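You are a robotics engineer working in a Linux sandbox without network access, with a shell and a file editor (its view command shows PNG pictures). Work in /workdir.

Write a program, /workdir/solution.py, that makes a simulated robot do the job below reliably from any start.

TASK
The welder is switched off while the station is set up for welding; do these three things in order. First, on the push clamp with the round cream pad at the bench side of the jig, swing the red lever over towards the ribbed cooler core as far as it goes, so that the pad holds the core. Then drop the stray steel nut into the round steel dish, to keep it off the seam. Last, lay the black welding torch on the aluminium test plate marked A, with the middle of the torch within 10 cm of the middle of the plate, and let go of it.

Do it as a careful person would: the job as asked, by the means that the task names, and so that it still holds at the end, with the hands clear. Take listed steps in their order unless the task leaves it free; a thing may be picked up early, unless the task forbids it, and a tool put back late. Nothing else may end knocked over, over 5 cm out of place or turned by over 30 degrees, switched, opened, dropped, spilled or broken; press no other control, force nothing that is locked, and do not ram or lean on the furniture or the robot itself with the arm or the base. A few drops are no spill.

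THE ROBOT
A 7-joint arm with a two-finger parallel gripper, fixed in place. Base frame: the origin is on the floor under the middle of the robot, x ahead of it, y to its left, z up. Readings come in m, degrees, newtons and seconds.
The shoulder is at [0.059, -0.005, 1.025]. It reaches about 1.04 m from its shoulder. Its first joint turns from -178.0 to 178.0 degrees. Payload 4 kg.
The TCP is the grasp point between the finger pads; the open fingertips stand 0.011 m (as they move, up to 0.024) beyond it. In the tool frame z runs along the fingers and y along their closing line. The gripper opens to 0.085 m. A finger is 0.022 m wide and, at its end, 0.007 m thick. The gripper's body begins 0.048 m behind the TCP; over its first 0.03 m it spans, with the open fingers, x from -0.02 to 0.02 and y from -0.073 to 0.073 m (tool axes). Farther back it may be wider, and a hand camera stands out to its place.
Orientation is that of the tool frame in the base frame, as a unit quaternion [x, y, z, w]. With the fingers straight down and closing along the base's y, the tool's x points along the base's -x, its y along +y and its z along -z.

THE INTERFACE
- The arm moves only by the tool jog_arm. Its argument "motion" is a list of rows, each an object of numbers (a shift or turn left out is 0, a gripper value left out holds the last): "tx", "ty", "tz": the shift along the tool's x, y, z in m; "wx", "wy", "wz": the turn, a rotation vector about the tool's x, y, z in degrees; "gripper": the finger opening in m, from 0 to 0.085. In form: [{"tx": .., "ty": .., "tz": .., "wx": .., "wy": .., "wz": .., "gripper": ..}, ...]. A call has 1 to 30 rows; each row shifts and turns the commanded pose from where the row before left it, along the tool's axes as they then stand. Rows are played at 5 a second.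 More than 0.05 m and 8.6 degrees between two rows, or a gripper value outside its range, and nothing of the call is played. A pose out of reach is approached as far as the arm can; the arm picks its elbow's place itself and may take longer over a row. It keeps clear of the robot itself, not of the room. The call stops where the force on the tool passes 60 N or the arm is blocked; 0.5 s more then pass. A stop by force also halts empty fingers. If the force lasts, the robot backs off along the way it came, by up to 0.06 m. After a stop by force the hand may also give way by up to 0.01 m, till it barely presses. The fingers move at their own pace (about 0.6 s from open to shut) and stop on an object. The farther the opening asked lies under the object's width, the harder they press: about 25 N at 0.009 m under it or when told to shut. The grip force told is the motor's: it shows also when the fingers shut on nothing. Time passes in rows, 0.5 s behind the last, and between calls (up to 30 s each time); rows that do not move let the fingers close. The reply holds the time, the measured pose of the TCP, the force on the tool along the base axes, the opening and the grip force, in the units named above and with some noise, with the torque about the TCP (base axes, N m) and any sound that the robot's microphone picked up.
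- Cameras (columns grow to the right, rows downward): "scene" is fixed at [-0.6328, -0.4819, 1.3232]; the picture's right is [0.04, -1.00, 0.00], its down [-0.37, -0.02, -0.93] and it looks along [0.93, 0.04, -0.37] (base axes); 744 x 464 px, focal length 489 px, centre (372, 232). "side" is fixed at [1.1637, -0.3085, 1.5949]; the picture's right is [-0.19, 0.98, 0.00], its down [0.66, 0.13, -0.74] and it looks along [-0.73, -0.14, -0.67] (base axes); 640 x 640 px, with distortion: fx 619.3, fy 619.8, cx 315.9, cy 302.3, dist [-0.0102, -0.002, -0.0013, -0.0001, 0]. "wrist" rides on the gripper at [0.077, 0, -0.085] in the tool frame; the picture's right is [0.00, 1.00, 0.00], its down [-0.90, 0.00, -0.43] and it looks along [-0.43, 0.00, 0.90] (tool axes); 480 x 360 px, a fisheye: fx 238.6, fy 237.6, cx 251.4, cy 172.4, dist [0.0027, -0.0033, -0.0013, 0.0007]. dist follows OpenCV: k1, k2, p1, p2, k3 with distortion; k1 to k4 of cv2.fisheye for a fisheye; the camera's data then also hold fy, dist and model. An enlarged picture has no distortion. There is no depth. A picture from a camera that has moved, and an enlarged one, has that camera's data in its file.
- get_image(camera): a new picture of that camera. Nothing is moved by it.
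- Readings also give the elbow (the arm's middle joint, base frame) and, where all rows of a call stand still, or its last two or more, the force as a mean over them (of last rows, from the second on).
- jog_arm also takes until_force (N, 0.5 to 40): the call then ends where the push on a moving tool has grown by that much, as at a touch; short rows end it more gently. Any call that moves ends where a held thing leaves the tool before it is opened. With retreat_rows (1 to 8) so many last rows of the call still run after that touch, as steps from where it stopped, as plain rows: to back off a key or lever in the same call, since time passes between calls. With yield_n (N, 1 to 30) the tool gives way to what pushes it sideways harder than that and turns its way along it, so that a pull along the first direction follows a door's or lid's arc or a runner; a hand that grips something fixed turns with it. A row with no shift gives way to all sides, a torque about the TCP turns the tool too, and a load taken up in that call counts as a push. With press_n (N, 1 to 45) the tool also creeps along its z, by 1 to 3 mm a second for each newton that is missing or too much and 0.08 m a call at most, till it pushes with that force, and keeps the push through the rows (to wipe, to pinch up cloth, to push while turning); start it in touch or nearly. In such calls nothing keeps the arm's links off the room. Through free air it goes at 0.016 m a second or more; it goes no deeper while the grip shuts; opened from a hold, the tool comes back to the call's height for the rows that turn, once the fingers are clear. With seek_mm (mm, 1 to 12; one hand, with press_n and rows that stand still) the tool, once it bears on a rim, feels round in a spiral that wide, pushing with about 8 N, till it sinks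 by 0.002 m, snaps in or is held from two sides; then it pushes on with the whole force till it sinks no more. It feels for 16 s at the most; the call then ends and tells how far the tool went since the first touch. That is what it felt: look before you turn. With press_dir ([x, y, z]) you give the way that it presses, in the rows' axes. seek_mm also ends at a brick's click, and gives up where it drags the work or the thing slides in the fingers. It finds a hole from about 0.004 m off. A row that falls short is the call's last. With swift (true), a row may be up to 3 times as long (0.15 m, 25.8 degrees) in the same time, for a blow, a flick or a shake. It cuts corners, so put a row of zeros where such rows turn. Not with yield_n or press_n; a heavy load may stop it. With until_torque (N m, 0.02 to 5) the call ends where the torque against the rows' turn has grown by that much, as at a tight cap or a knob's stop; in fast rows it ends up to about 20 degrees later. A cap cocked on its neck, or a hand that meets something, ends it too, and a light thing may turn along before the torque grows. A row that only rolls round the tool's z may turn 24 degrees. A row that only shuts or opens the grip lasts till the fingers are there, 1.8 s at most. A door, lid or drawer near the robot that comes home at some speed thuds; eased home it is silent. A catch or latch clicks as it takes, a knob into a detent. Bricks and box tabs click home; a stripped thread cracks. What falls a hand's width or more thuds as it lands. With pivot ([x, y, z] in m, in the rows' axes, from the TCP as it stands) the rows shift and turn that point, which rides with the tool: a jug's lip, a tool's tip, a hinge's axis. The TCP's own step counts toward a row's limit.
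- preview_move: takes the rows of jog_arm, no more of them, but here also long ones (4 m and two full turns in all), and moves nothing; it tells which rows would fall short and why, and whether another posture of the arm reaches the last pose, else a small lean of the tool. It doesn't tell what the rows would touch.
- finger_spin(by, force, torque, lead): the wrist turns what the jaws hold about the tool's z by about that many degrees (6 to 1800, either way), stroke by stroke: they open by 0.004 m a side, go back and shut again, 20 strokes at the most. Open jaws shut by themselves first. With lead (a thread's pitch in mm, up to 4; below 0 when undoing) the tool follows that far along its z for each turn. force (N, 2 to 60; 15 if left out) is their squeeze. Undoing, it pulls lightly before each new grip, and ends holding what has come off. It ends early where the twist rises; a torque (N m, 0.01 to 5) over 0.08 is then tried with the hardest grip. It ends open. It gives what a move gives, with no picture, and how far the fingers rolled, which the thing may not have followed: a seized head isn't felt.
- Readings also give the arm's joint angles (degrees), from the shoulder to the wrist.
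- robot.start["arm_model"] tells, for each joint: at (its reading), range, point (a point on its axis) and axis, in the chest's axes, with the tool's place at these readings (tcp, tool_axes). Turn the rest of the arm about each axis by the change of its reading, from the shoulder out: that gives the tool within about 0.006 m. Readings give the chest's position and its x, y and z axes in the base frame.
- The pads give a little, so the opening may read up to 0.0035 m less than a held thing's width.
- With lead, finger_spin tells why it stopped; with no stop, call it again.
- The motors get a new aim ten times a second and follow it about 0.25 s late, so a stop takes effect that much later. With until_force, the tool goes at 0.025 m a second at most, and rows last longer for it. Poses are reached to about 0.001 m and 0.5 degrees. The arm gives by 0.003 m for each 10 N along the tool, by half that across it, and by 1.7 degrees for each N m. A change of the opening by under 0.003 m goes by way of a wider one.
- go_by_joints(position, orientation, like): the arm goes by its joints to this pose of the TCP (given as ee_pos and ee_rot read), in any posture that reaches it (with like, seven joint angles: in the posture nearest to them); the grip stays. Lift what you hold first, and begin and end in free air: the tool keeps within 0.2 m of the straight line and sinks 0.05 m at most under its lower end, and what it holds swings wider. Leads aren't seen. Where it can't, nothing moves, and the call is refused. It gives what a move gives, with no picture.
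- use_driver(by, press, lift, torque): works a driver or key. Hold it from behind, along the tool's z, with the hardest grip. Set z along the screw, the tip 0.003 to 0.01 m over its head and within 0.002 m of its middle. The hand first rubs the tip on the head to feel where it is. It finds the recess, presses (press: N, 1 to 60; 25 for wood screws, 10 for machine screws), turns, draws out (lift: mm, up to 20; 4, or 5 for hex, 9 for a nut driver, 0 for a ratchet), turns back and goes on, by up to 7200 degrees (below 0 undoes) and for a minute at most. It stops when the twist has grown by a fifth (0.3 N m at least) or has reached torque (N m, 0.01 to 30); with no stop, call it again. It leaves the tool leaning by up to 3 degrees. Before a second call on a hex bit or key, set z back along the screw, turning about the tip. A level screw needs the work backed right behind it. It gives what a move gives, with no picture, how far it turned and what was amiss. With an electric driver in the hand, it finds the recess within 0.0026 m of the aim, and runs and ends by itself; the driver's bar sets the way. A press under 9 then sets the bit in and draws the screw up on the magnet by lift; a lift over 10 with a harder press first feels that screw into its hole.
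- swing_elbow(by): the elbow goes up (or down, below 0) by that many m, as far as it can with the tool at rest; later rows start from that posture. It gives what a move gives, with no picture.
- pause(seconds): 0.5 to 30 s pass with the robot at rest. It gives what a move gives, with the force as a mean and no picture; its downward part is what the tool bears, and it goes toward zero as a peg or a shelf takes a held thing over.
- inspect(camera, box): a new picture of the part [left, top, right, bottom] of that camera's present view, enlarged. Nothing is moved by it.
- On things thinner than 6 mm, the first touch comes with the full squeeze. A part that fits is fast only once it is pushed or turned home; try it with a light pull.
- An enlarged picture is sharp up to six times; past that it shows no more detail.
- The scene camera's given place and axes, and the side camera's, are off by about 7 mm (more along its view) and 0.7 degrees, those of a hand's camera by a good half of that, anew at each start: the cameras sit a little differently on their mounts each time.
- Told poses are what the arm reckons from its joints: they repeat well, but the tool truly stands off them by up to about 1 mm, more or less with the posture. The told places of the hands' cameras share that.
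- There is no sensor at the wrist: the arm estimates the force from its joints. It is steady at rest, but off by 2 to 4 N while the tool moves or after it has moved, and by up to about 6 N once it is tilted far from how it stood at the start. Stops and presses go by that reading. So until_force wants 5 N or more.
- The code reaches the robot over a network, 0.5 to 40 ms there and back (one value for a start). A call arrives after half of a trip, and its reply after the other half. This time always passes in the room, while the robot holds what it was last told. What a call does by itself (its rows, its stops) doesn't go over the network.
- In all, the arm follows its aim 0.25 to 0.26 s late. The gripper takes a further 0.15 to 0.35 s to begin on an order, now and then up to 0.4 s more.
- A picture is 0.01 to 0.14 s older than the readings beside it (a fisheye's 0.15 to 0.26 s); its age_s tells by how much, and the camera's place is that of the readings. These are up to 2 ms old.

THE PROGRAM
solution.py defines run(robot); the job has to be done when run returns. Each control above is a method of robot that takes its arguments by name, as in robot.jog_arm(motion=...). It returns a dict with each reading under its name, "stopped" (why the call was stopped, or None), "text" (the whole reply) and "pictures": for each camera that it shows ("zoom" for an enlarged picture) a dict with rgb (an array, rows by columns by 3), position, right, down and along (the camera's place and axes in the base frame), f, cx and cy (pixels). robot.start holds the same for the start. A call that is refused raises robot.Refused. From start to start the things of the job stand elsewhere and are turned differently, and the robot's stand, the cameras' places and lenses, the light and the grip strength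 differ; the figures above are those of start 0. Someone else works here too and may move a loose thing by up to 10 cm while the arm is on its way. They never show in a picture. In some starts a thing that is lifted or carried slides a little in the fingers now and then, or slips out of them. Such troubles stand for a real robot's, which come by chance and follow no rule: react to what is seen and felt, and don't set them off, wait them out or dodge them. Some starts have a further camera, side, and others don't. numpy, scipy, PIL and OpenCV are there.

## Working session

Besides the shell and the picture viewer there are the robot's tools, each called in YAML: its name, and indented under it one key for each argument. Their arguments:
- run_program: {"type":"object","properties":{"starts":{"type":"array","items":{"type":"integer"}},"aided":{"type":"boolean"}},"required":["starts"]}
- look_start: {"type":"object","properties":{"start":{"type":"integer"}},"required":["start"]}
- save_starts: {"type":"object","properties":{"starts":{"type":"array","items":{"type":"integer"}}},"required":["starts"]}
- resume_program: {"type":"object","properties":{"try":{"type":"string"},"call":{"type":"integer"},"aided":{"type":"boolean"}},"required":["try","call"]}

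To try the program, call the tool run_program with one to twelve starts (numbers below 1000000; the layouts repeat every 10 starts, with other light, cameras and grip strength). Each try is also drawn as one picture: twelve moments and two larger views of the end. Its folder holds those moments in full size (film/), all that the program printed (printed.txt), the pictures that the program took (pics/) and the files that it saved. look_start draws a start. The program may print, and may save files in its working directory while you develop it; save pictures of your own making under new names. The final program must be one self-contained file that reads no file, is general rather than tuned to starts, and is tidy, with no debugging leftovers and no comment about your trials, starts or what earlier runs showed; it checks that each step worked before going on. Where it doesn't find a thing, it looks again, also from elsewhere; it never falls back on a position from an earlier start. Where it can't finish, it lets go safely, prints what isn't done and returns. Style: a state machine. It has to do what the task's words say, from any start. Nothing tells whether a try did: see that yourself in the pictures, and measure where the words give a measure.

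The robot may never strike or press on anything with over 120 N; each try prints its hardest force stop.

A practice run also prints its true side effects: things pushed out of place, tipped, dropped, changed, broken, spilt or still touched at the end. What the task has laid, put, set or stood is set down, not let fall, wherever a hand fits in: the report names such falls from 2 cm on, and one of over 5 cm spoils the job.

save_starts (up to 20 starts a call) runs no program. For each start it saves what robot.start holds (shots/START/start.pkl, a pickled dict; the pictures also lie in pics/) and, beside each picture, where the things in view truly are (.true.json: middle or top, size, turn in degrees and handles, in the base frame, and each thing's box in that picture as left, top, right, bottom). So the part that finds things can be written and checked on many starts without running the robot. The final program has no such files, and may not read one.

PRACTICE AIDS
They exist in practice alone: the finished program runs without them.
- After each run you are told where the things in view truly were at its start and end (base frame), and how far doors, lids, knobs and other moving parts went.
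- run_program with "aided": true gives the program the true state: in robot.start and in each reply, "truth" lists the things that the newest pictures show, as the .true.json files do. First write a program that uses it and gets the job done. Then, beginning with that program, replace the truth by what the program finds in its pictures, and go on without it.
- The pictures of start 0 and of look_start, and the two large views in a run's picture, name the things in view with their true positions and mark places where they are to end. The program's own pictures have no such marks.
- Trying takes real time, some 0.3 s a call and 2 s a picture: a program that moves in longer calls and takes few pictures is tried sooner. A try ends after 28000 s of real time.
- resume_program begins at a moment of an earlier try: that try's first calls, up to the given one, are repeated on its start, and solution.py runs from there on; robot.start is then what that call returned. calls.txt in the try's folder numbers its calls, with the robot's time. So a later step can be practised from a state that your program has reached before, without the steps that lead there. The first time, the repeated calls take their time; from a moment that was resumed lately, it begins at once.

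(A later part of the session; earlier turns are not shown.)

```bash
cd /workdir && cat build.sh && cat parts/arm.py
```

```text
#!/bin/sh
cd /workdir
cat parts/arm.py parts/cam.py parts/find.py parts/job.py > solution.py
[ "$1" = debug ] && cat parts/debug.py >> solution.py
python -c "import ast;ast.parse(open('solution.py').read())" && wc -l solution.py
"""Set up the welding station: shut the push clamp, put the nut in the dish, lay the torch on plate A.

Lengths are in metres and angles in degrees. Places are in the robot's base frame.
"""
from collections import Counter, namedtuple

import cv2
import numpy as np
from scipy.optimize import least_squares
from scipy.spatial.transform import Rotation

UP = np.array([0.0, 0.0, 1.0])

# The robot, along the tool's axes.
OPEN = 0.085
FINGER_HALF = 0.011
FINGER_SIDE_Y = (0.0445, 0.0497)    # the side of an open fingertip that faces the hand camera
FINGER_SIDE_Z = (-0.0255, 0.011)
FINGERTIP = 0.0235                  # beyond the TCP, with the fingers nearly shut
WRIST = 0.31                        # behind the TCP
REACH = 1.0
LOADED_REACH = 0.735                # how far out the hand's weight may be while it lifts the torch

# The things. Heights are above the bench.
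PLATE_HALF = np.array([0.075, 0.05])
PLATE_HIGH = 0.006
NUT_CORNER, NUT_HOLE, NUT_HIGH = 0.0101, 0.0044, 0.0075
DISH_RIM, DISH_HIGH = 0.0745, 0.042
DISH_FLOOR, DISH_FLOOR_HIGH = 0.061, 0.014
PIVOT_HIGH = 0.168
LEVER_LONG = 0.15                           # from the pivot to the middle of its round end
LEVER_OPEN, LEVER_SHUT = -17.0, 55.0        # from upright towards the pad
PAD_AHEAD, PAD_RADIUS = 0.182, 0.044
TRIGGER_ASIDE, TRIGGER_HIGH = 0.023, 0.022  # the torch is measured from its axis at the trigger
TRIGGER_SIZE, NOZZLE_SIZE = (0.047, 0.011), (0.058, 0.022)
NOZZLE_AHEAD, COLLAR_AHEAD, TORCH_MIDDLE = 0.195, 0.072, 0.032


class Trouble(Exception):
    """The job cannot go on."""


# ---------------------------------------------------------------- geometry

def unit(v):
    v = np.asarray(v, float)
    return v / np.linalg.norm(v, axis=-1, keepdims=True)


def at_height(point, z):
    return np.array([point[0], point[1], z])


def level(v):
    return at_height(v, 0.0)


def apart(a, b):
    """The horizontal distance between two points."""
    return np.linalg.norm(level(a - b))


def bearing(v):
    return np.degrees(np.arctan2(v[1], v[0]))


def sin(degrees):
    return np.sin(np.radians(degrees))


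def cos(degrees):
    return np.cos(np.radians(degrees))


def turn(axis, degrees):
    return Rotation.from_rotvec(unit(axis) * degrees, degrees=True).as_matrix()


def tilted(ahead, degrees):
    """The upright direction, tilted towards `ahead`."""
    return cos(degrees) * UP + sin(degrees) * ahead


def hand_axes(ahead, lean):
    """Tool axes with the camera towards `ahead` and the fingers leaning that way from straight down."""
    x, z = tilted(ahead, 90 - lean), -tilted(ahead, -lean)
    return np.column_stack([x, np.cross(z, x), z])


# ---------------------------------------------------------------- the arm

class Arm:
    """Moves the arm and keeps its latest readings. A move returns why it was stopped, or None."""

    def __init__(self, robot):
        self.robot, self.last = robot, robot.start
        model = robot.start["arm_model"]
        chest, origin = np.array(robot.start["chest axes"]).T, np.array(robot.start["chest position"])
        self.zero = np.array(model["at"])
        self.points = origin + np.array(model["point"]) @ chest.T
        self.axes = np.array(model["axis"]) @ chest.T
        self.tcp = origin + chest @ model["tcp"]
        self.tool = chest @ np.array(model["tool_axes"]).T
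        self.shoulder = at_height(self.points[0], self.points[1][2])
        self.low, self.high = (np.array(model["range"]) + [4, -4]).T
        self.low[[1, 3, 5]] = -5, 22, 15    # never bent back, stretched out or straight at the wrist

    @property
    def pos(self):
        return np.array(self.last["ee_pos"])

    @property
    def rot(self):
        return Rotation.from_quat(self.last["ee_rot"]).as_matrix()

    @property
    def fingertips(self):
        return self.pos + FINGERTIP * self.rot[:, 2]

    @property
    def width(self):
        return self.last["grip_width"]

    def outward(self, point):
        return unit(level(point - self.shoulder))

    def forward(self, joints):
        rot, shift = np.eye(3), np.zeros(3)
        for point, axis, angle in zip(self.points, self.axes, joints - self.zero):
            step = cv2.Rodrigues(axis * np.radians(angle))[0]
            shift = shift + rot @ (point - step @ point)
            rot = rot @ step
        return rot @ self.tcp + shift, rot @ self.tool

    def posture(self, pos, rot):
        """Elbow-up joint angles that reach the pose with room to spare, or None."""
        def miss(joints):
            p, r = self.forward(joints)
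            return np.r_[1000 * (p - pos), 300 * cv2.Rodrigues(r @ rot.T)[0].ravel(), 10 * joints[2]]

        seed = [bearing(pos - WRIST * rot[:, 2] - self.shoulder), 35, 0, 60, 0, 60, 0]
        fit = least_squares(miss, np.clip(seed, self.low + 1, self.high - 1), bounds=(self.low, self.high), max_nfev=60)
        return fit.x if np.linalg.norm(fit.fun) < 1.0 else None

    def reaches(self, rot, *places):
        return all(self.posture(pos, rot) is not None for pos in places)

    def bears(self, pos, rot):
        """Whether the shoulder is strong enough to hold the torch up at this pose."""
        load = (2 * apart(pos - WRIST * rot[:, 2], self.shoulder) + apart(pos, self.shoulder)) / 3
        return load < LOADED_REACH and self.reaches(rot, pos)

    def travel(self, pos, rot):
        """Go through free air into the elbow-up posture. Returns whether the arm got there."""
        joints = self.posture(pos, rot)
        if joints is None:
            return False
        try:
            self.last = self.robot.go_by_joints(position=pos.tolist(), like=joints.tolist(),
                                                orientation=Rotation.from_matrix(rot).as_quat().tolist())
        except self.robot.Refused:
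            return False
        return np.linalg.norm(self.pos - pos) < 0.02

    def follow(self, poses, step=0.03, **options):
        """Go straight from pose to pose, by at most `step` a row."""
        rows, here, facing = [], self.pos, self.rot
        for pos, rot in poses:
            spin = Rotation.from_matrix(facing.T @ rot).as_rotvec(degrees=True)
            count = int(max(np.linalg.norm(pos - here) / step, np.linalg.norm(spin) / 6.0)) + 1
            for _ in range(count):
                row = np.r_[facing.T @ (pos - here), spin] / count
                rows.append(dict(zip(("tx", "ty", "tz", "wx", "wy", "wz"), row.tolist())))
                facing = facing @ Rotation.from_rotvec(spin / count, degrees=True).as_matrix()
            here = pos
        for first in range(0, len(rows), 30):
            self.last = self.robot.jog_arm(motion=rows[first:first + 30], **options)
            if self.last["stopped"]:
                break
        return self.last["stopped"]

    def move(self, pos, rot=None, **options):
        return self.follow([(pos, self.rot if rot is None else rot)], **options)

    def withdraw(self, shift):
        """Move the hand away, also where parting from a thing ends the first call."""
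        goal = self.pos + shift
        for _ in range(3):
            if not self.move(goal, step=0.02):
                break

    def grip(self, width):
        self.last = self.robot.jog_arm(motion=[{"gripper": width}, {}, {}])

    def rest(self):
        self.last = self.robot.pause(seconds=0.5)
```

```bash
cd /workdir && cat parts/cam.py && cat parts/find.py
```

```text
# ---------------------------------------------------------------- pictures

class View:
    """One picture and the geometry of the camera that took it."""

    def __init__(self, picture, correction=(0.0, 0.0, 0.0)):
        self.rgb = np.asarray(picture["rgb"])
        self.axes = np.array([picture["right"], picture["down"], picture["along"]], float)
        self.origin = np.array(picture["position"], float) + np.asarray(correction) @ self.axes
        self.focal = np.array([picture["f"], picture.get("fy", picture["f"])])
        self.centre = np.array([picture["cx"], picture["cy"]])
        self.fisheye = picture.get("model") == "fisheye"
        self.dist = np.array(picture.get("dist", np.zeros(5)), float)
        self.size = np.array(self.rgb.shape[1::-1])

    def pixels(self, points):
        """Where points of the room show in the picture."""
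        x, y, z = np.moveaxis((points - self.origin) @ self.axes.T, -1, 0)
        if self.fisheye:
            off = np.maximum(np.hypot(x, y), 1e-9)
            angle = np.minimum(np.arctan2(off, z), 1.6)
            scale = angle * np.polyval([*self.dist[::-1], 1], angle ** 2) / off
            u, v = x * scale, y * scale
        else:
            x, y = x / np.maximum(z, 1e-6), y / np.maximum(z, 1e-6)
            k1, k2, p1, p2, k3 = self.dist
            r2 = np.minimum(x * x + y * y, 1.5)
            scale = np.polyval([k3, k2, k1, 1], r2)
            u = x * scale + 2 * p1 * x * y + p2 * (r2 + 2 * x * x)
            v = y * scale + 2 * p2 * x * y + p1 * (r2 + 2 * y * y)
        return np.stack([u, v], -1) * self.focal + self.centre

    def rays(self, pixels):
        """The lines of sight of an array of pixels, as unit vectors."""
        flat = ((pixels - self.centre) / self.focal).reshape(-1, 1, 2)
        lens = cv2.fisheye if self.fisheye else cv2
        flat = lens.undistortPoints(flat, np.eye(3), self.dist).reshape(-1, 2)
        return unit(np.c_[flat, np.ones(len(flat))] @ self.axes)

    def shows(self, points):
        pixels = self.pixels(points)
        return np.all((pixels >= 0) & (pixels <= self.size - 1), axis=-1)

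    def scale(self, point):
        """The length that one pixel covers at this point."""
        return np.linalg.norm(point - self.origin) / self.focal[0]

    def on_edges(self, points, tangents):
        """For each row of points along a curve, how well that curve lies on edges (1 at best)."""
        edges, pixels = edge_field(self.rgb, 1.0), self.pixels(points)
        ways = (self.pixels(points + 0.001 * tangents) - pixels) @ [1, 1j]
        met = cv2.remap(np.dstack([edges.real, edges.imag]).astype(np.float32),
                        pixels.clip(-9, 9999).astype(np.float32), None, cv2.INTER_LINEAR) @ [1, 1j]
        return np.mean(-np.abs(met) * np.cos(2 * (np.angle(met) - np.angle(ways))), axis=1)


def edge_field(rgb, blur):
    """The direction in which brightness rises, as complex numbers: near 1 on a clear edge, else near 0."""
    grey = cv2.GaussianBlur(np.log(rgb.mean(axis=2, dtype=np.float32) + 12), (0, 0), blur)
    slope = (cv2.Sobel(grey, -1, 1, 0) + 1j * cv2.Sobel(grey, -1, 0, 1)) * blur / 8
    return slope / (np.abs(slope) + 0.025)


def circle(radius):
    """An outline: its points and their inward normals, both as complex numbers."""
    around = np.exp(2j * np.pi * np.arange(90) / 90)
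    return radius * around, -around


def polygon(corners):
    """The outline through corners that are given anticlockwise."""
    corners = np.asarray(corners, complex)
    sides = np.roll(corners, -1) - corners
    points = corners[:, None] + sides[:, None] * np.linspace(0.08, 0.92, 24)
    return points.ravel(), np.repeat(1j * sides / np.abs(sides), 24)


def rectangle(xs, ys):
    (left, right), (low, high) = sorted(xs), sorted(ys)
    return polygon([complex(left, low), complex(right, low), complex(right, high), complex(left, high)])


class Sheet:
    """A level square of the room, drawn from a picture as if seen from above."""

    def __init__(self, view, middle, half, pitch):
        self.middle, self.pitch, self.half = middle, pitch, int(half / pitch)
        rows, cols = np.mgrid[:2 * self.half + 1, :2 * self.half + 1]
        self.points = self.point(cols, rows)
        source = cv2.GaussianBlur(view.rgb, (0, 0), max(0.3, 0.4 * pitch / view.scale(middle)))
        self.rgb = cv2.remap(source, view.pixels(self.points).clip(-9, 9999).astype(np.float32), None,
                             cv2.INTER_LINEAR, borderMode=cv2.BORDER_REPLICATE)
        self.seen = view.shows(self.points)
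        self.edges = edge_field(self.rgb, 1.2) * self.seen

    def point(self, col, row):
        return self.middle + self.pitch * (np.stack([col, row], -1) - self.half) @ np.eye(2, 3)

    def match(self, outline, degrees=0.0, brighter=False):
        """For each place, how well the turned outline lies on edges there (1 at best).

        With `brighter`, only edges count that are brighter on the outline's inside.
        """
        points, normals = (part * np.exp(1j * np.radians(degrees)) for part in outline)
        edges = self.edges
        if not brighter:
            edges, normals = edges ** 2 / (np.abs(edges) + 1e-6), normals ** 2
        cells = np.round(points / self.pitch)
        size = int(np.abs(cells).max()) + 1
        kernel = np.zeros((2 * size + 1, 2 * size + 1), complex)
        np.add.at(kernel, (cells.imag.astype(int) + size, cells.real.astype(int) + size), normals / len(normals))
        return sum(cv2.filter2D(part(edges).astype(np.float32), -1, part(kernel).astype(np.float32),
                                borderType=cv2.BORDER_CONSTANT) for part in (np.real, np.imag))

    def best(self, scores, angles=(0.0,)):
        """The best fit; scores(angle) gives a map of scores."""
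        peaks = [(cv2.minMaxLoc(scores(angle)), angle) for angle in angles]
        (_, score, _, cell), angle = max(peaks, key=lambda peak: peak[0][1])
        return Thing(self.point(*cell), turn(UP, angle)[:, 0], score)


def channels(rgb):
    return np.moveaxis(cv2.GaussianBlur(rgb, (0, 0), 0.7).astype(np.float32), 2, 0)


def red_mask(rgb):
    r, g, b = channels(rgb)
    other = np.maximum(g, b)
    return (r > 1.6 * other) & (r > other + 18) & (g - b < 0.25 * (r - b))


def copper_mask(rgb):
    r, g, b = channels(rgb)
    return (r > 1.4 * b) & (r > b + 20) & (g - b > 0.18 * (r - b)) & (g - b < 0.7 * (r - b))


Bar = namedtuple("Bar", "middle along length width")


def bars(mask, least_area):
    """The solid patches of a mask, each measured as a bar, in pixels."""
    mask = cv2.morphologyEx(mask.astype(np.uint8), cv2.MORPH_CLOSE, np.ones((3, 3), np.uint8))
    for rim in cv2.findContours(mask, cv2.RETR_EXTERNAL, cv2.CHAIN_APPROX_NONE)[0]:
        moments = cv2.moments(cv2.convexHull(rim))
        if cv2.contourArea(rim) < max(least_area, 0.6 * moments["m00"]):
            continue
        angle = 0.5 * np.arctan2(2 * moments["mu11"], moments["mu20"] - moments["mu02"])
        along = np.array([np.cos(angle), np.sin(angle)])
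        middle = np.array([moments["m10"], moments["m01"]]) / moments["m00"]
        extent = (rim[:, 0] - middle) @ along
        length = np.ptp(extent) + 1
        yield Bar(middle + along * (extent.max() + extent.min()) / 2, along, length, moments["m00"] / length + 1)


def camera_correction(view, pos, rot):
    """How far the hand camera sits off its told place (camera axes), from the open fingertips; or None."""
    sides = [rectangle(side * np.array(FINGER_SIDE_Y), FINGER_SIDE_Z) for side in (-1, 1)]
    flat, inward = (np.concatenate(part) for part in zip(*sides))
    points = pos + np.c_[np.full(len(flat), FINGER_HALF), flat.real, flat.imag] @ rot.T
    tangents = np.c_[np.zeros(len(flat)), inward.imag, -inward.real] @ rot.T
    shift = np.zeros(3)
    for step, count in ((0.0007, 14), (0.00015, 6)):
        tries = shift + step * np.mgrid[(slice(-count, count + 1),) * 3].reshape(3, -1).T * [1, 1, 2.5]
        scores = view.on_edges(points - (tries @ view.axes)[:, None], tangents)
        shift = tries[scores.argmax()]
    return shift if scores.max() > 0.55 else None


# ---------------------------------------------------------------- finding the things
# Each finder searches one view within `half` of `middle`, a point at the height that the thing
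# stands on, and returns what it finds there, the likeliest first.

Thing = namedtuple("Thing", "pos heading score")
Torch = namedtuple("Torch", "pos heading side")    # heading: to the nozzle; side: to the trigger


def on_plate(plate, points, margin=0.0):
    offsets = (points - plate.pos) @ np.array([plate.heading, np.cross(UP, plate.heading)]).T
    return np.all(np.abs(offsets) < PLATE_HALF + margin, axis=-1)


def fit_plate(view, middle, half, pitch, angles):
    sheet = Sheet(view, middle + PLATE_HIGH * UP, half, pitch)
    outline = rectangle(*np.outer(PLATE_HALF, [-1, 1]))
    return sheet.best(lambda angle: sheet.match(outline, angle, brighter=True), angles)


def find_plate(view, middle, half):
    plate = fit_plate(view, middle, half, max(half / 270, 0.002), range(0, 180, 4))
    return [plate] if plate.score > 0.66 else []


def find_plate_at_any_height(view, middle, half):
    """The plate's known size tells roughly how high the bench is."""
    plate = max((fit_plate(view, middle + rise * UP, half, max(half / 270, 0.002), range(0, 180, 10))
                 for rise in np.linspace(-0.2, 0.2, 11)), key=lambda fit: fit.score)
    return [plate] if plate.score > 0.86 else []


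def gauge_plate(view, plate):
    """The plate's place and height to a few millimetres, from its size in a close view."""
    angle, sight = bearing(plate.heading), plate.pos - view.origin
    return max((fit_plate(view, plate.pos + sight * rise / sight[2] - PLATE_HIGH * UP, 0.11, 0.0006,
                          angle + np.arange(-6, 7, 1.5))
                for rise in np.arange(-0.05, 0.05, 0.0025)), key=lambda fit: fit.score)


def is_marked(view, plate):
    """Whether the plate bears the blue letter."""
    sheet = Sheet(view, plate.pos, 0.1, 0.001)
    r, _, b = channels(sheet.rgb)
    blueness = ((b + 10) / (r + 10))[on_plate(plate, sheet.points, -0.004)]
    return np.count_nonzero(blueness > 1.25 * np.median(blueness)) > 40


def find_dish(view, middle, half):
    """The rim's circle with the floor's circle under it."""
    rim, floor = (Sheet(view, middle + high * UP, half, max(half / 260, 0.0012)) for high in (DISH_HIGH, DISH_FLOOR_HIGH))
    dish = rim.best(lambda _: 0.6 * rim.match(circle(DISH_RIM)) + 0.4 * floor.match(circle(DISH_FLOOR)))
    return [dish] if dish.score > 0.4 else []


def find_nut(view, middle, half):
    """A hexagon round a hole; the heading points to a corner."""
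    sheet = Sheet(view, middle + NUT_HIGH * UP, half, 0.00025)
    hole, hexagon = sheet.match(circle(NUT_HOLE)), polygon(NUT_CORNER * np.exp(1j * np.pi / 3 * np.arange(6)))
    nut = sheet.best(lambda angle: (hole + sheet.match(hexagon, angle)) / 2, range(0, 60, 6))
    return [nut] if nut.score > 0.45 else []


def patches(view, middle, half, mask, length, width):
    """The place and direction of each patch of a colour and size at the trigger's height."""
    sheet, found = Sheet(view, middle + TRIGGER_HIGH * UP, half, max(half / 500, 0.0008)), []
    for bar in bars(mask(sheet.rgb) & sheet.seen, 12):
        pos, size = sheet.point(*bar.middle), sheet.pitch * np.array([bar.length, bar.width])
        smear = 0.008 + 0.022 * apart(pos, view.origin) / (view.origin[2] - pos[2])
        if np.all((size > [0.65 * length, 0.5 * width]) & (size < [length + smear, width + smear])):
            found.append((pos, level(bar.along)))
    return found


def find_torch(view, middle, half):
    """A red trigger in line with a copper nozzle, which is bent to the trigger's side."""
    nozzles, found = patches(view, middle, half, copper_mask, *NOZZLE_SIZE), []
    for trigger, along in patches(view, middle, half, red_mask, *TRIGGER_SIZE):
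        for nozzle, bent in nozzles:
            line = unit(nozzle - trigger)
            if abs(apart(nozzle, trigger) - NOZZLE_AHEAD) < 0.025 and abs(along @ line) > cos(20):
                hand = np.sign(np.cross(line, bent)[2] * (line @ bent))
                heading = turn(UP, -2.4 * hand) @ line
                side = hand * np.cross(UP, heading)
                found.append(Torch(trigger - TRIGGER_ASIDE * side, heading, side))
    return found


def torch_shift(view, torch, foot):
    """How far the torch lies from where it is expected, by its trigger alone; None if that isn't there."""
    expected = foot + TRIGGER_ASIDE * torch.side
    for trigger, along in patches(view, expected, 0.05, red_mask, *TRIGGER_SIZE):
        if apart(trigger, expected) < 0.012 and abs(along @ torch.heading) > cos(8):
            return level(trigger - expected)
    return None


def find_levers(view, middle, half):
    """The round ends of red handles that stand up like the open lever, the nearest first."""
    height, found = middle[2] + PIVOT_HIGH + LEVER_LONG * cos(LEVER_OPEN), []
    for bar in bars(red_mask(view.rgb), 30):
        ends = bar.middle + np.outer([-0.5, 0.5], bar.along) * (bar.length - 1.15 * bar.width)
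        low, high = sorted(view.rays(ends), key=lambda ray: ray[2])
        if high[2] > -0.03 or bar.length < 1.8 * bar.width:
            continue
        end = view.origin + high * (height - view.origin[2]) / high[2]
        hanging = unit(view.pixels(end - 0.05 * UP) - view.pixels(end))
        if (0.014 < bar.width * view.scale(end) < 0.03 and 0.045 < bar.length * view.scale(end) < 0.14
                and abs(hanging @ bar.along) > cos(45) and apart(end, middle) < half):
            found.append(Thing(end, None, -apart(end, middle)))
    return sorted(found, key=lambda lever: -lever.score)


def find_clamp(view, middle, half):
    """An open lever with the round pad ahead of it: its pivot, and the way that it pushes."""
    flat, inward = circle(PAD_RADIUS)
    ways = [turn(UP, angle)[:, 0] for angle in np.arange(0, 360, 0.5)]
    found = []
    for lever in find_levers(view, middle, half):
        tries = [(lever.pos - LEVER_LONG * tilted(way, LEVER_OPEN), way, ahead)
                 for way in ways for ahead in PAD_AHEAD + np.arange(-0.03, 0.03, 0.002)]
        pivots, pushes, aheads = map(np.array, zip(*tries))
        across = np.cross(UP, pushes)[:, None]
        points = (pivots + aheads[:, None] * pushes)[:, None] + flat.real[:, None] * across + flat.imag[:, None] * UP
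        scores = view.on_edges(points, inward.imag[:, None] * across - inward.real[:, None] * UP)
        best = scores.argmax()
        found.append(Thing(pivots[best], pushes[best], scores[best]))
    return [clamp for clamp in found if clamp.score > 0.42]


def lever_angle(view, clamp):
    """How far the clamp's lever is swung over, in a view from its side; None if it doesn't show."""
    across = np.cross(UP, clamp.heading)
    for bar in bars(red_mask(view.rgb), 200):
        rays = view.rays(bar.middle + np.outer([-0.4, 0.4], bar.along) * bar.length)
        ends = view.origin + rays * ((clamp.pos - view.origin) @ across / (rays @ across))[:, None]
        if 0.08 < np.linalg.norm(ends.mean(axis=0) - clamp.pos) < 0.14:
            along = ends[1] - ends[0]
            return np.degrees(np.arctan(along @ clamp.heading / along[2]))
    return None
```

```bash
cd /workdir && cat parts/job.py && cat parts/debug.py
```

```text
# ---------------------------------------------------------------- looking

# Slants of the line of sight from the vertical, away from the robot.
FROM_ABOVE = (0, 6, -6, 12, -12, 18, -18, 24, -24, 30, -30, 36, 42)
FROM_ELSEWHERE = (22, -22, 32, -32, 42)
FROM_BEHIND = (45, 40, 50, 55, 36)


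class Eyes:
    """Takes pictures, and brings the hand camera to where it sees a thing well."""

    def __init__(self, robot, arm):
        self.robot, self.arm = robot, arm
        self.fixed = [name for name in robot.start["pictures"] if name != "wrist"]
        self.lens = View(robot.start["pictures"]["wrist"])
        self.start_pos, self.start_rot = arm.pos, arm.rot
        self.mount = (self.lens.origin - arm.pos) @ arm.rot
        self.correction = None

    def hand_picture(self, box=None):
        if box is None:
            return self.robot.get_image(camera="wrist")["pictures"]["wrist"]
        return self.robot.inspect(camera="wrist", box=box)["pictures"]["zoom"]

    def box(self, point, half):
        """The square of the hand camera's picture that covers `half` to each side of a point."""
        as_at_start = self.start_pos + self.start_rot @ (self.arm.rot.T @ (point - self.arm.pos))
        size = min(2 * half / self.lens.scale(as_at_start), self.lens.size.min())
        corner = np.clip(self.lens.pixels(as_at_start) - size / 2, 0, self.lens.size - size)
        return [int(v) for v in np.r_[corner, corner + size]]

    def hand_view(self, point=None, half=None):
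        """The hand camera's view, enlarged round a point if one is given."""
        self.arm.rest()
        if self.correction is None and self.arm.width > OPEN - 0.002:
            fingers = View(self.hand_picture(self.box(self.arm.pos, 0.063)))
            self.correction = camera_correction(fingers, self.arm.pos, self.arm.rot)
        picture = self.hand_picture(None if point is None else self.box(point, half))
        return View(picture) if self.correction is None else View(picture, self.correction)

    def face(self, point, distance=0.42, slants=FROM_ABOVE, ahead=None):
        """Put the hand camera `distance` from a point, at the first slant that the arm gets to."""
        ahead = self.arm.outward(point) if ahead is None else ahead
        for slant in slants:
            rot = hand_axes(ahead, slant + 9)
            if self.arm.travel(point + distance * tilted(ahead, -slant) - rot @ self.mount, rot):
                return True
        return False

    def overviews(self, bench):
        """Wide views, each with the middle and half of its field: from here, then from all round."""
        foot = at_height(self.arm.shoulder, bench)
        for name in self.fixed:
            yield View(self.robot.get_image(camera=name)["pictures"][name]), foot, REACH + 0.1
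        yield self.hand_view(), at_height(self.arm.pos, bench), 0.6
        here = self.arm.outward(self.arm.pos)
        ways = [turn(UP, angle)[:, 0] for angle in range(-120, 121, 40)]
        for way in sorted(ways, key=lambda way: -way @ here):
            if self.face(foot + 0.6 * way, 0.55):
                yield self.hand_view(), foot + 0.6 * way, 0.5


# ---------------------------------------------------------------- the job

class Job:
    """The state machine. Each state does one thing, checks it and returns the state that comes next."""

    VISITS = 8
    NUT_OPENING = 0.04
    NUT_CARRY = 0.065
    TORCH_GRIP_HIGH = 0.029
    TORCH_LIFT = 0.02

    def __init__(self, robot):
        self.robot, self.arm = robot, Arm(robot)
        self.eyes = Eyes(robot, self.arm)
        self.bench = self.arm.shoulder[2] - 0.25    # the middle of the search for it
        self.clamp = self.plate = self.nut = self.dish = self.torch = self.hold = None
        self.holding = False
        self.to_do = ["shut the push clamp", "drop the nut into the dish", "lay the torch on plate A"]

    def run(self):
        state, visits = self.survey, Counter()
        try:
            while state:
                visits[state] += 1
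                if visits[state] > self.VISITS:
                    raise Trouble(f"'{state.__name__}' was tried {self.VISITS} times")
                state = state()
            print("Done: the clamp is shut, the nut is in the dish and the torch lies on plate A.")
        except (Trouble, self.robot.Refused) as trouble:
            self.let_go()
            print(f"Stopped, as {trouble}. Not done: {'; '.join(self.to_do)}.")

    def let_go(self):
        arm = self.arm
        if self.holding:
            arm.move(arm.pos + (self.bench - arm.fingertips[2]) * UP, step=0.003, until_force=8)
            self.release(min(arm.width + 0.025, OPEN))
        if arm.fingertips[2] < self.bench + 0.15:
            arm.withdraw(0.12 * UP)

    def release(self, opening):
        self.arm.grip(opening)
        self.holding = False

    def holds(self, least, most):
        self.holding = least < self.arm.width < most
        return self.holding

    def support(self, point):
        """The point of the dish's floor, the plate or the bench that lies under this one."""
        if self.dish and apart(point, self.dish.pos) < DISH_FLOOR:
            return at_height(point, self.bench + DISH_FLOOR_HIGH)
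        return at_height(point, self.bench + PLATE_HIGH * on_plate(self.plate, point))

    def clues(self, finder, last=None):
        """Places to look at: where the thing was last seen, then wherever wide views seem to show it."""
        if last:
            yield last.pos
        for view, middle, half in self.eyes.overviews(self.bench):
            yield from (thing.pos for thing in finder(view, middle, half)[:3]
                        if apart(thing.pos, self.arm.shoulder) < REACH)

    def locate(self, name, finder, half, last=None):
        """Find a thing on the bench in a close look from above."""
        for clue in self.clues(finder, last):
            spot = at_height(clue, self.bench)
            for slants in (FROM_ABOVE, FROM_ELSEWHERE):
                if self.eyes.face(spot, slants=slants):
                    for thing in finder(self.eyes.hand_view(spot, half), spot, half + 0.05):
                        return thing
        raise Trouble(f"the {name} was not found")

    # The plate gives the bench's height.

    def survey(self):
        self.arm.grip(OPEN)
        for clue in self.clues(find_plate_at_any_height):
            if self.eyes.face(clue):
                for rough in find_plate_at_any_height(self.eyes.hand_view(clue, 0.2), clue, 0.25):
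                    view = self.eyes.hand_view(rough.pos, 0.11)
                    plate = gauge_plate(view, rough)
                    if plate.score > 0.8 and is_marked(view, plate):
                        self.plate, self.bench = plate, plate.pos[2] - PLATE_HIGH
                        return self.seek_clamp
        raise Trouble("plate A was not found")

    # Step 1: the clamp.

    def seek_clamp(self):
        for clue in self.clues(find_levers):
            for swing in (0, -25, 25):
                if self.eyes.face(clue, 0.3, FROM_BEHIND, turn(UP, swing) @ self.arm.outward(clue)):
                    levers = find_levers(self.eyes.hand_view(), at_height(clue, self.bench), 0.25)
                    if not levers:
                        break
                    clue = levers[0].pos
                    for self.clamp in find_clamp(self.eyes.hand_view(clue, 0.13), at_height(clue, self.bench), 0.05):
                        return self.push_lever
        raise Trouble("the push clamp with the round pad was not found")

    def push_lever(self):
        """The nearly shut fingertips form a notch that leads the lever along its arc to its stop."""
        arm, pivot, way = self.arm, self.clamp.pos, self.clamp.heading

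        def on_arc(angle, rot):
            return pivot + 0.118 * tilted(way, angle) - 0.01 * tilted(way, angle + 90) - FINGERTIP * rot[:, 2]

        for lean in (45, 40, 50, 35, 55, 30):
            rot = hand_axes(way, lean)
            behind = on_arc(LEVER_OPEN, rot) - 0.05 * way
            if arm.reaches(rot, on_arc(LEVER_SHUT + 10, rot)) and arm.travel(behind, rot):
                break
        else:
            raise Trouble("the lever is out of reach")
        arm.grip(0.011)
        swing = [(on_arc(angle, rot), rot) for angle in np.linspace(LEVER_OPEN, LEVER_SHUT - 20, 9)]
        finish = [(on_arc(angle, rot), rot) for angle in np.linspace(LEVER_SHUT - 15, LEVER_SHUT + 20, 8)]
        at_stop = not arm.follow(swing, step=0.005, until_force=25) and arm.follow(finish, step=0.003, until_force=36)
        arm.withdraw(-0.1 * rot[:, 2])
        arm.grip(OPEN)
        return self.check_lever if at_stop else self.seek_clamp

    def check_lever(self):
        pivot, way = self.clamp.pos, self.clamp.heading
        middle = pivot + 0.1 * tilted(way, LEVER_SHUT - 20)
        near_side = 1 if np.cross(way, self.arm.outward(pivot))[2] > 0 else -1
        for swing in (55, 35, -35):
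            if self.eyes.face(middle, 0.36, FROM_BEHIND, turn(UP, near_side * swing) @ way):
                angle = lever_angle(self.eyes.hand_view(middle, 0.12), self.clamp)
                if angle is not None:
                    if angle < LEVER_SHUT - 9:
                        return self.push_lever
                    self.to_do.pop(0)
                    return self.seek_dish
        raise Trouble("the lever could not be seen after the push")

    # Step 2: the nut.

    def seek_dish(self):
        self.dish = self.locate("dish", find_dish, 0.19, self.dish)
        return self.seek_nut

    def search_nut(self, spot, rings):
        """Look for the nut in enlarged pictures, in rings round a spot and from two slants."""
        steps = sorted(np.ndindex(2 * rings + 1, 2 * rings + 1), key=lambda step: np.hypot(*np.subtract(step, rings)))
        for slants in (FROM_ABOVE, FROM_ELSEWHERE):
            if self.eyes.face(self.support(spot), 0.38, slants):
                for step in steps:
                    tile = self.support(spot + 0.09 * level(np.subtract(step, rings)))
                    for nut in find_nut(self.eyes.hand_view(tile, 0.06), tile, 0.065):
                        return nut
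        return None

    def seek_nut(self):
        self.plate = self.locate("plate", find_plate, 0.2, self.plate)
        last = (self.nut or self.plate).pos
        self.nut = self.search_nut(last, 1) or self.search_nut(self.dish.pos, 0) or self.search_nut(last, 3)
        if not self.nut:
            raise Trouble("the nut was not found")
        return self.check_nut if apart(self.nut.pos, self.dish.pos) < DISH_FLOOR else self.grip_nut

    def nut_grips(self, foot):
        """Poses with the fingertips on the nut's support, to either side of two flats; the best first."""
        def drawback(ahead):
            fingers = [foot + side * 0.025 * np.cross(UP, ahead) for side in (-1, 1)]
            return max(self.support(finger)[2] > foot[2] for finger in fingers), -ahead @ self.arm.outward(foot)

        for ahead in sorted((turn(UP, angle) @ self.nut.heading for angle in range(0, 360, 60)), key=drawback):
            for lean in (0, 10, 20, 30, 40, -10, -20):
                rot = hand_axes(ahead, lean)
                yield foot + FINGER_HALF * (abs(sin(lean)) * UP + sin(lean) * ahead) - FINGERTIP * rot[:, 2], rot

    def grip_nut(self):
        arm, foot = self.arm, self.support(self.nut.pos)
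        for pos, rot in self.nut_grips(foot):
            if arm.reaches(rot, pos - 0.01 * UP) and arm.travel(pos + 0.07 * UP, rot):
                break
        else:
            raise Trouble("the nut is out of reach")
        seen = find_nut(self.eyes.hand_view(foot, 0.035), foot, 0.035)
        if not seen:
            return self.seek_nut
        self.nut = seen[0]
        if apart(self.nut.pos, foot) > 0.01:
            return self.grip_nut
        pos = pos + level(self.nut.pos - foot)
        arm.grip(self.NUT_OPENING)
        if not arm.move(pos + 0.016 * UP, rot, step=0.005, until_force=12):
            arm.move(pos - 0.015 * UP, rot, step=0.002, until_force=6)
        touched = arm.pos[2] - pos[2] + 0.0013
        if abs(touched) < 0.014:
            arm.move(arm.pos + 0.0025 * UP)
            arm.grip(0.0)
        if self.holds(0.006, 0.023):
            self.bench += touched
            return self.carry_nut
        self.release(self.NUT_OPENING)
        return self.lose_nut

    def lose_nut(self):
        self.nut = self.nut._replace(pos=self.arm.fingertips)
        self.arm.withdraw((self.bench + 0.14 - self.arm.fingertips[2]) * UP)
        self.release(OPEN)
        return self.seek_nut

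    def carry_nut(self):
        """Carry the nut low, so that it cannot fall far, and see that the dish is still there."""
        arm, over = self.arm, at_height(self.dish.pos, self.bench + self.NUT_CARRY)
        for lean in (15, 25, 5, -5, -15, 35):
            rot = hand_axes(arm.outward(over), lean)
            pos = over - 0.025 * arm.outward(over) - FINGERTIP * rot[:, 2]
            if arm.reaches(rot, pos, pos - 0.05 * UP):
                break
        else:
            raise Trouble("the dish is out of reach")
        stopped = arm.follow([(at_height(arm.pos, pos[2]), arm.rot), (pos, rot)], step=0.02)
        if stopped:
            arm.grip(0.0)
        if not self.holds(0.006, 0.023):
            return self.lose_nut
        if stopped:
            return self.carry_nut
        seen = find_dish(self.eyes.hand_view(), at_height(over, self.bench), 0.22)
        if not seen:
            self.dish = self.dish._replace(pos=next(self.clues(find_dish), self.dish.pos))
            return self.carry_nut
        self.dish = seen[0]
        return self.drop_nut if apart(self.dish.pos, over) < 0.02 else self.carry_nut

    def drop_nut(self):
        arm = self.arm
        start = arm.pos
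        arm.move(arm.pos + self.support(self.dish.pos) + 0.012 * UP - arm.fingertips, step=0.005, until_force=10)
        if arm.fingertips[2] > self.bench + DISH_HIGH - 0.003 and self.holds(0.006, 0.023):
            arm.withdraw(start - arm.pos)
            return self.carry_nut
        self.release(self.NUT_OPENING)
        arm.withdraw(0.11 * UP)
        arm.grip(OPEN)
        return self.check_nut

    def check_nut(self):
        self.dish = self.locate("dish", find_dish, 0.19, self.dish)
        self.nut = self.search_nut(self.dish.pos, 0) or self.nut._replace(pos=self.dish.pos, score=0)
        if not self.nut.score or apart(self.nut.pos, self.dish.pos) > DISH_FLOOR:
            return self.seek_nut
        self.to_do.pop(0)
        return self.seek_torch

    # Step 3: the torch.

    def seek_torch(self):
        self.plate = self.locate("plate", find_plate, 0.2, self.plate)
        self.torch = self.locate("torch", find_torch, 0.3, self.torch)
        return self.grip_torch

    def torch_grips(self, torch, collar=False):
        """Poses that hold the torch clear of its trigger, the most upright first."""
        foot = self.support(torch.pos)
        for lean in range(0, 46, 5):
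            for ahead in (torch.heading, -torch.heading):
                if ahead @ self.arm.outward(foot) > -0.35:
                    along = COLLAR_AHEAD if collar else -0.044 - 0.00025 * lean
                    yield foot + along * torch.heading + self.TORCH_GRIP_HIGH * UP, hand_axes(ahead, lean)

    def laying_pose(self, torch, pos, rot):
        """Where the hand at this grip has to go, so that the torch's weight is on the plate; or None."""
        foot = self.support(torch.pos)
        for angle, nearer in sorted(np.ndindex(7, 3), key=lambda case: abs(case[0] - 3) + case[1]):
            swing = turn(UP, 12 * (angle - 3))
            goal = self.support(self.plate.pos - 0.012 * nearer * self.arm.outward(self.plate.pos))
            neck = [goal + ahead * swing @ torch.heading + 0.03 * swing @ torch.side for ahead in (0.1, 0.16, 0.22)]
            pose = goal + swing @ (pos - foot), swing @ rot
            if (min(apart(point, self.dish.pos) for point in neck) > DISH_RIM + 0.03
                    and self.arm.bears(pose[0] + self.TORCH_LIFT * UP, pose[1])):
                return pose
        return None

    def lifting_grip(self, torch):
        """A grip in which the arm can lift the torch and lay it on the plate, or None."""
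        for pos, rot in self.torch_grips(torch):
            if self.arm.bears(pos, rot) and self.laying_pose(torch, pos, rot):
                return pos, rot
        return None

    def take_torch(self, pos, rot, least, most):
        """Come to this grip, see that the torch is still there, and shut the fingers on it."""
        arm = self.arm
        if not arm.travel(pos - 0.12 * rot[:, 2], rot):
            return False
        foot = self.support(self.torch.pos)
        shift = torch_shift(self.eyes.hand_view(foot + TRIGGER_HIGH * UP, 0.08), self.torch, foot)
        if shift is None:
            return False
        self.torch = self.torch._replace(pos=self.torch.pos + shift)
        arm.move(pos + shift - 0.075 * rot[:, 2], rot)
        if not arm.move(pos + shift, rot, step=0.005, until_force=12):
            arm.grip(0.0)
        if not self.holds(least, most):
            self.leave_torch()
        return self.holding

    def leave_torch(self):
        self.release(0.08)
        self.arm.withdraw(-0.13 * self.arm.rot[:, 2])
        self.arm.grip(OPEN)

    def grip_torch(self):
        grip = self.lifting_grip(self.torch)
        if not grip:
            return self.draw_torch
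        return self.lay_torch if self.take_torch(*grip, 0.034, 0.05) else self.seek_torch

    def draw_torch(self):
        """The torch is too far out to lift: slide it closer along its own line, by its collar."""
        arm, torch = self.arm, self.torch
        inward = -torch.heading * np.sign(torch.heading @ arm.outward(torch.pos))
        grip = next((pose for pose in self.torch_grips(torch, collar=True)
                     if arm.reaches(pose[1], pose[0], pose[0] - 0.12 * pose[1][:, 2])), None)
        way = next((way for way in np.arange(0.03, 0.3, 0.03)
                    if self.lifting_grip(torch._replace(pos=torch.pos + way * inward))), None)
        if grip is None or way is None:
            raise Trouble("the torch or the plate is too far away to lift the one onto the other")
        if self.take_torch(*grip, 0.02, 0.038):
            arm.move(arm.pos + (way + 0.03) * inward + 0.002 * UP, step=0.01)
            self.torch = torch._replace(pos=torch.pos + level(arm.pos - grip[0]))
            self.leave_torch()
        return self.seek_torch

    def lay_torch(self):
        """Carry the torch just clear of the plate's edge and lower it till the plate takes its weight."""
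        arm, grip = self.arm, self.arm.pos
        pos, rot = self.laying_pose(self.torch, grip, arm.rot) or (grip, arm.rot)
        height = max(grip[2], pos[2] - PLATE_HIGH) + self.TORCH_LIFT
        if not arm.move(at_height(grip, height), step=0.004) and arm.pos[2] > height - 0.008:
            arm.move(at_height(pos, height), rot, step=0.01)
        if self.holds(0.02, 0.05):
            arm.move(at_height(arm.pos, self.bench + self.TORCH_GRIP_HIGH - 0.006), step=0.002, until_force=10)
        self.torch = self.torch._replace(pos=self.torch.pos + level(arm.pos - grip))
        self.leave_torch()
        return self.check_torch

    def check_torch(self):
        self.plate = self.locate("plate", find_plate, 0.2, self.plate)
        self.torch = self.locate("torch", find_torch, 0.3, self.torch)
        middle = self.torch.pos + TORCH_MIDDLE * self.torch.heading + TRIGGER_ASIDE * self.torch.side
        if not on_plate(self.plate, self.torch.pos, -0.012) or apart(middle, self.plate.pos) > 0.08:
            return self.grip_torch
        self.to_do.pop(0)
        return None


def run(robot):
    Job(robot).run()


# ================= development only
import time as _time, functools as _ft, traceback as _tb
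_LOG=open('log.txt','w'); _TR={}
def _log(*a):
    _LOG.write(' '.join(str(x) for x in a)+'\n'); _LOG.flush()
def _f(x):
    if isinstance(x,(Thing,Torch)): return '('+' '.join(_f(v) for v in x)+')'
    if isinstance(x,(list,tuple)): return '['+' '.join(_f(v) for v in x)+']'
    if isinstance(x,np.ndarray): return str(np.round(x,4).tolist()).replace(' ','')
    if isinstance(x,(float,np.floating)): return f'{x:.3f}'
    return str(x)
class _Robot:
    def __init__(s,r): s.r=r; s.start=r.start; s.Refused=r.Refused; s.n=0
    def __getattr__(s,name):
        def call(**k):
            t=_time.time()
            try: o=getattr(s.r,name)(**k)
            except s.r.Refused as e:
                _log('      REFUSED',name,str(e)[:200]); raise
            s.n+=1
            for th in o.get('truth',[]) or []: _TR[th['name']]=th
            if 'ee_pos' in o and name!='pause':
                extra=[l for l in o['text'].split('\n') if 'heard' in l or 'out of reach' in l]
                _log(f'      #{s.n}',name[:5],'t',o['clock'],'p',o['ee_pos'],'F',o['contact_force'],'w',o['grip_width'],'q',[round(v) for v in o['joint angles']],(o['stopped'] or '')[:75],*extra,f'rt{_time.time()-t:.1f}')
            elif name!='pause': _log(f'      #{s.n}',name,k,f'rt{_time.time()-t:.1f}')
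            return o
        return call
def _wrapf(name):
    g=globals()[name]
    @_ft.wraps(g)
    def w(*a,**k):
        t=_time.time(); o=g(*a,**k); _log('    ',name,'->',_f(o),f'ct{_time.time()-t:.1f}'); return o
    globals()[name]=w
for _n in 'find_plate find_plate_at_any_height gauge_plate is_marked find_dish find_nut find_torch torch_shift find_levers find_clamp lever_angle camera_correction'.split(): _wrapf(_n)
_SEQ=[]
def _wraps(name):
    g=getattr(Job,name)
    @_ft.wraps(g)
    def w(self):
        _log('STATE',name,'t',self.arm.last.get('clock'),'bench',_f(self.bench)); _SEQ.append(name)
        o=g(self)
        if _TR: _log('   truth',*[f"{n.split()[-1]} {t.get('now',t['centre'])} {t.get('yaw','')}" for n,t in _TR.items() if n in ('nut','front push clamp lever','steel parts dish','welding torch','aluminium test plate')])
        return o
    setattr(Job,name,w)
for _n in [n for n in vars(Job) if n=='survey' or n.split('_')[0] in ('seek','push','check','grip','lose','carry','drop','draw','lay')]: _wraps(_n)
def run(robot):
    try: Job(_Robot(robot)).run()
    except Exception: _log(_tb.format_exc()); print(_tb.format_exc()[-600:])
    print(' '.join(_SEQ))
```

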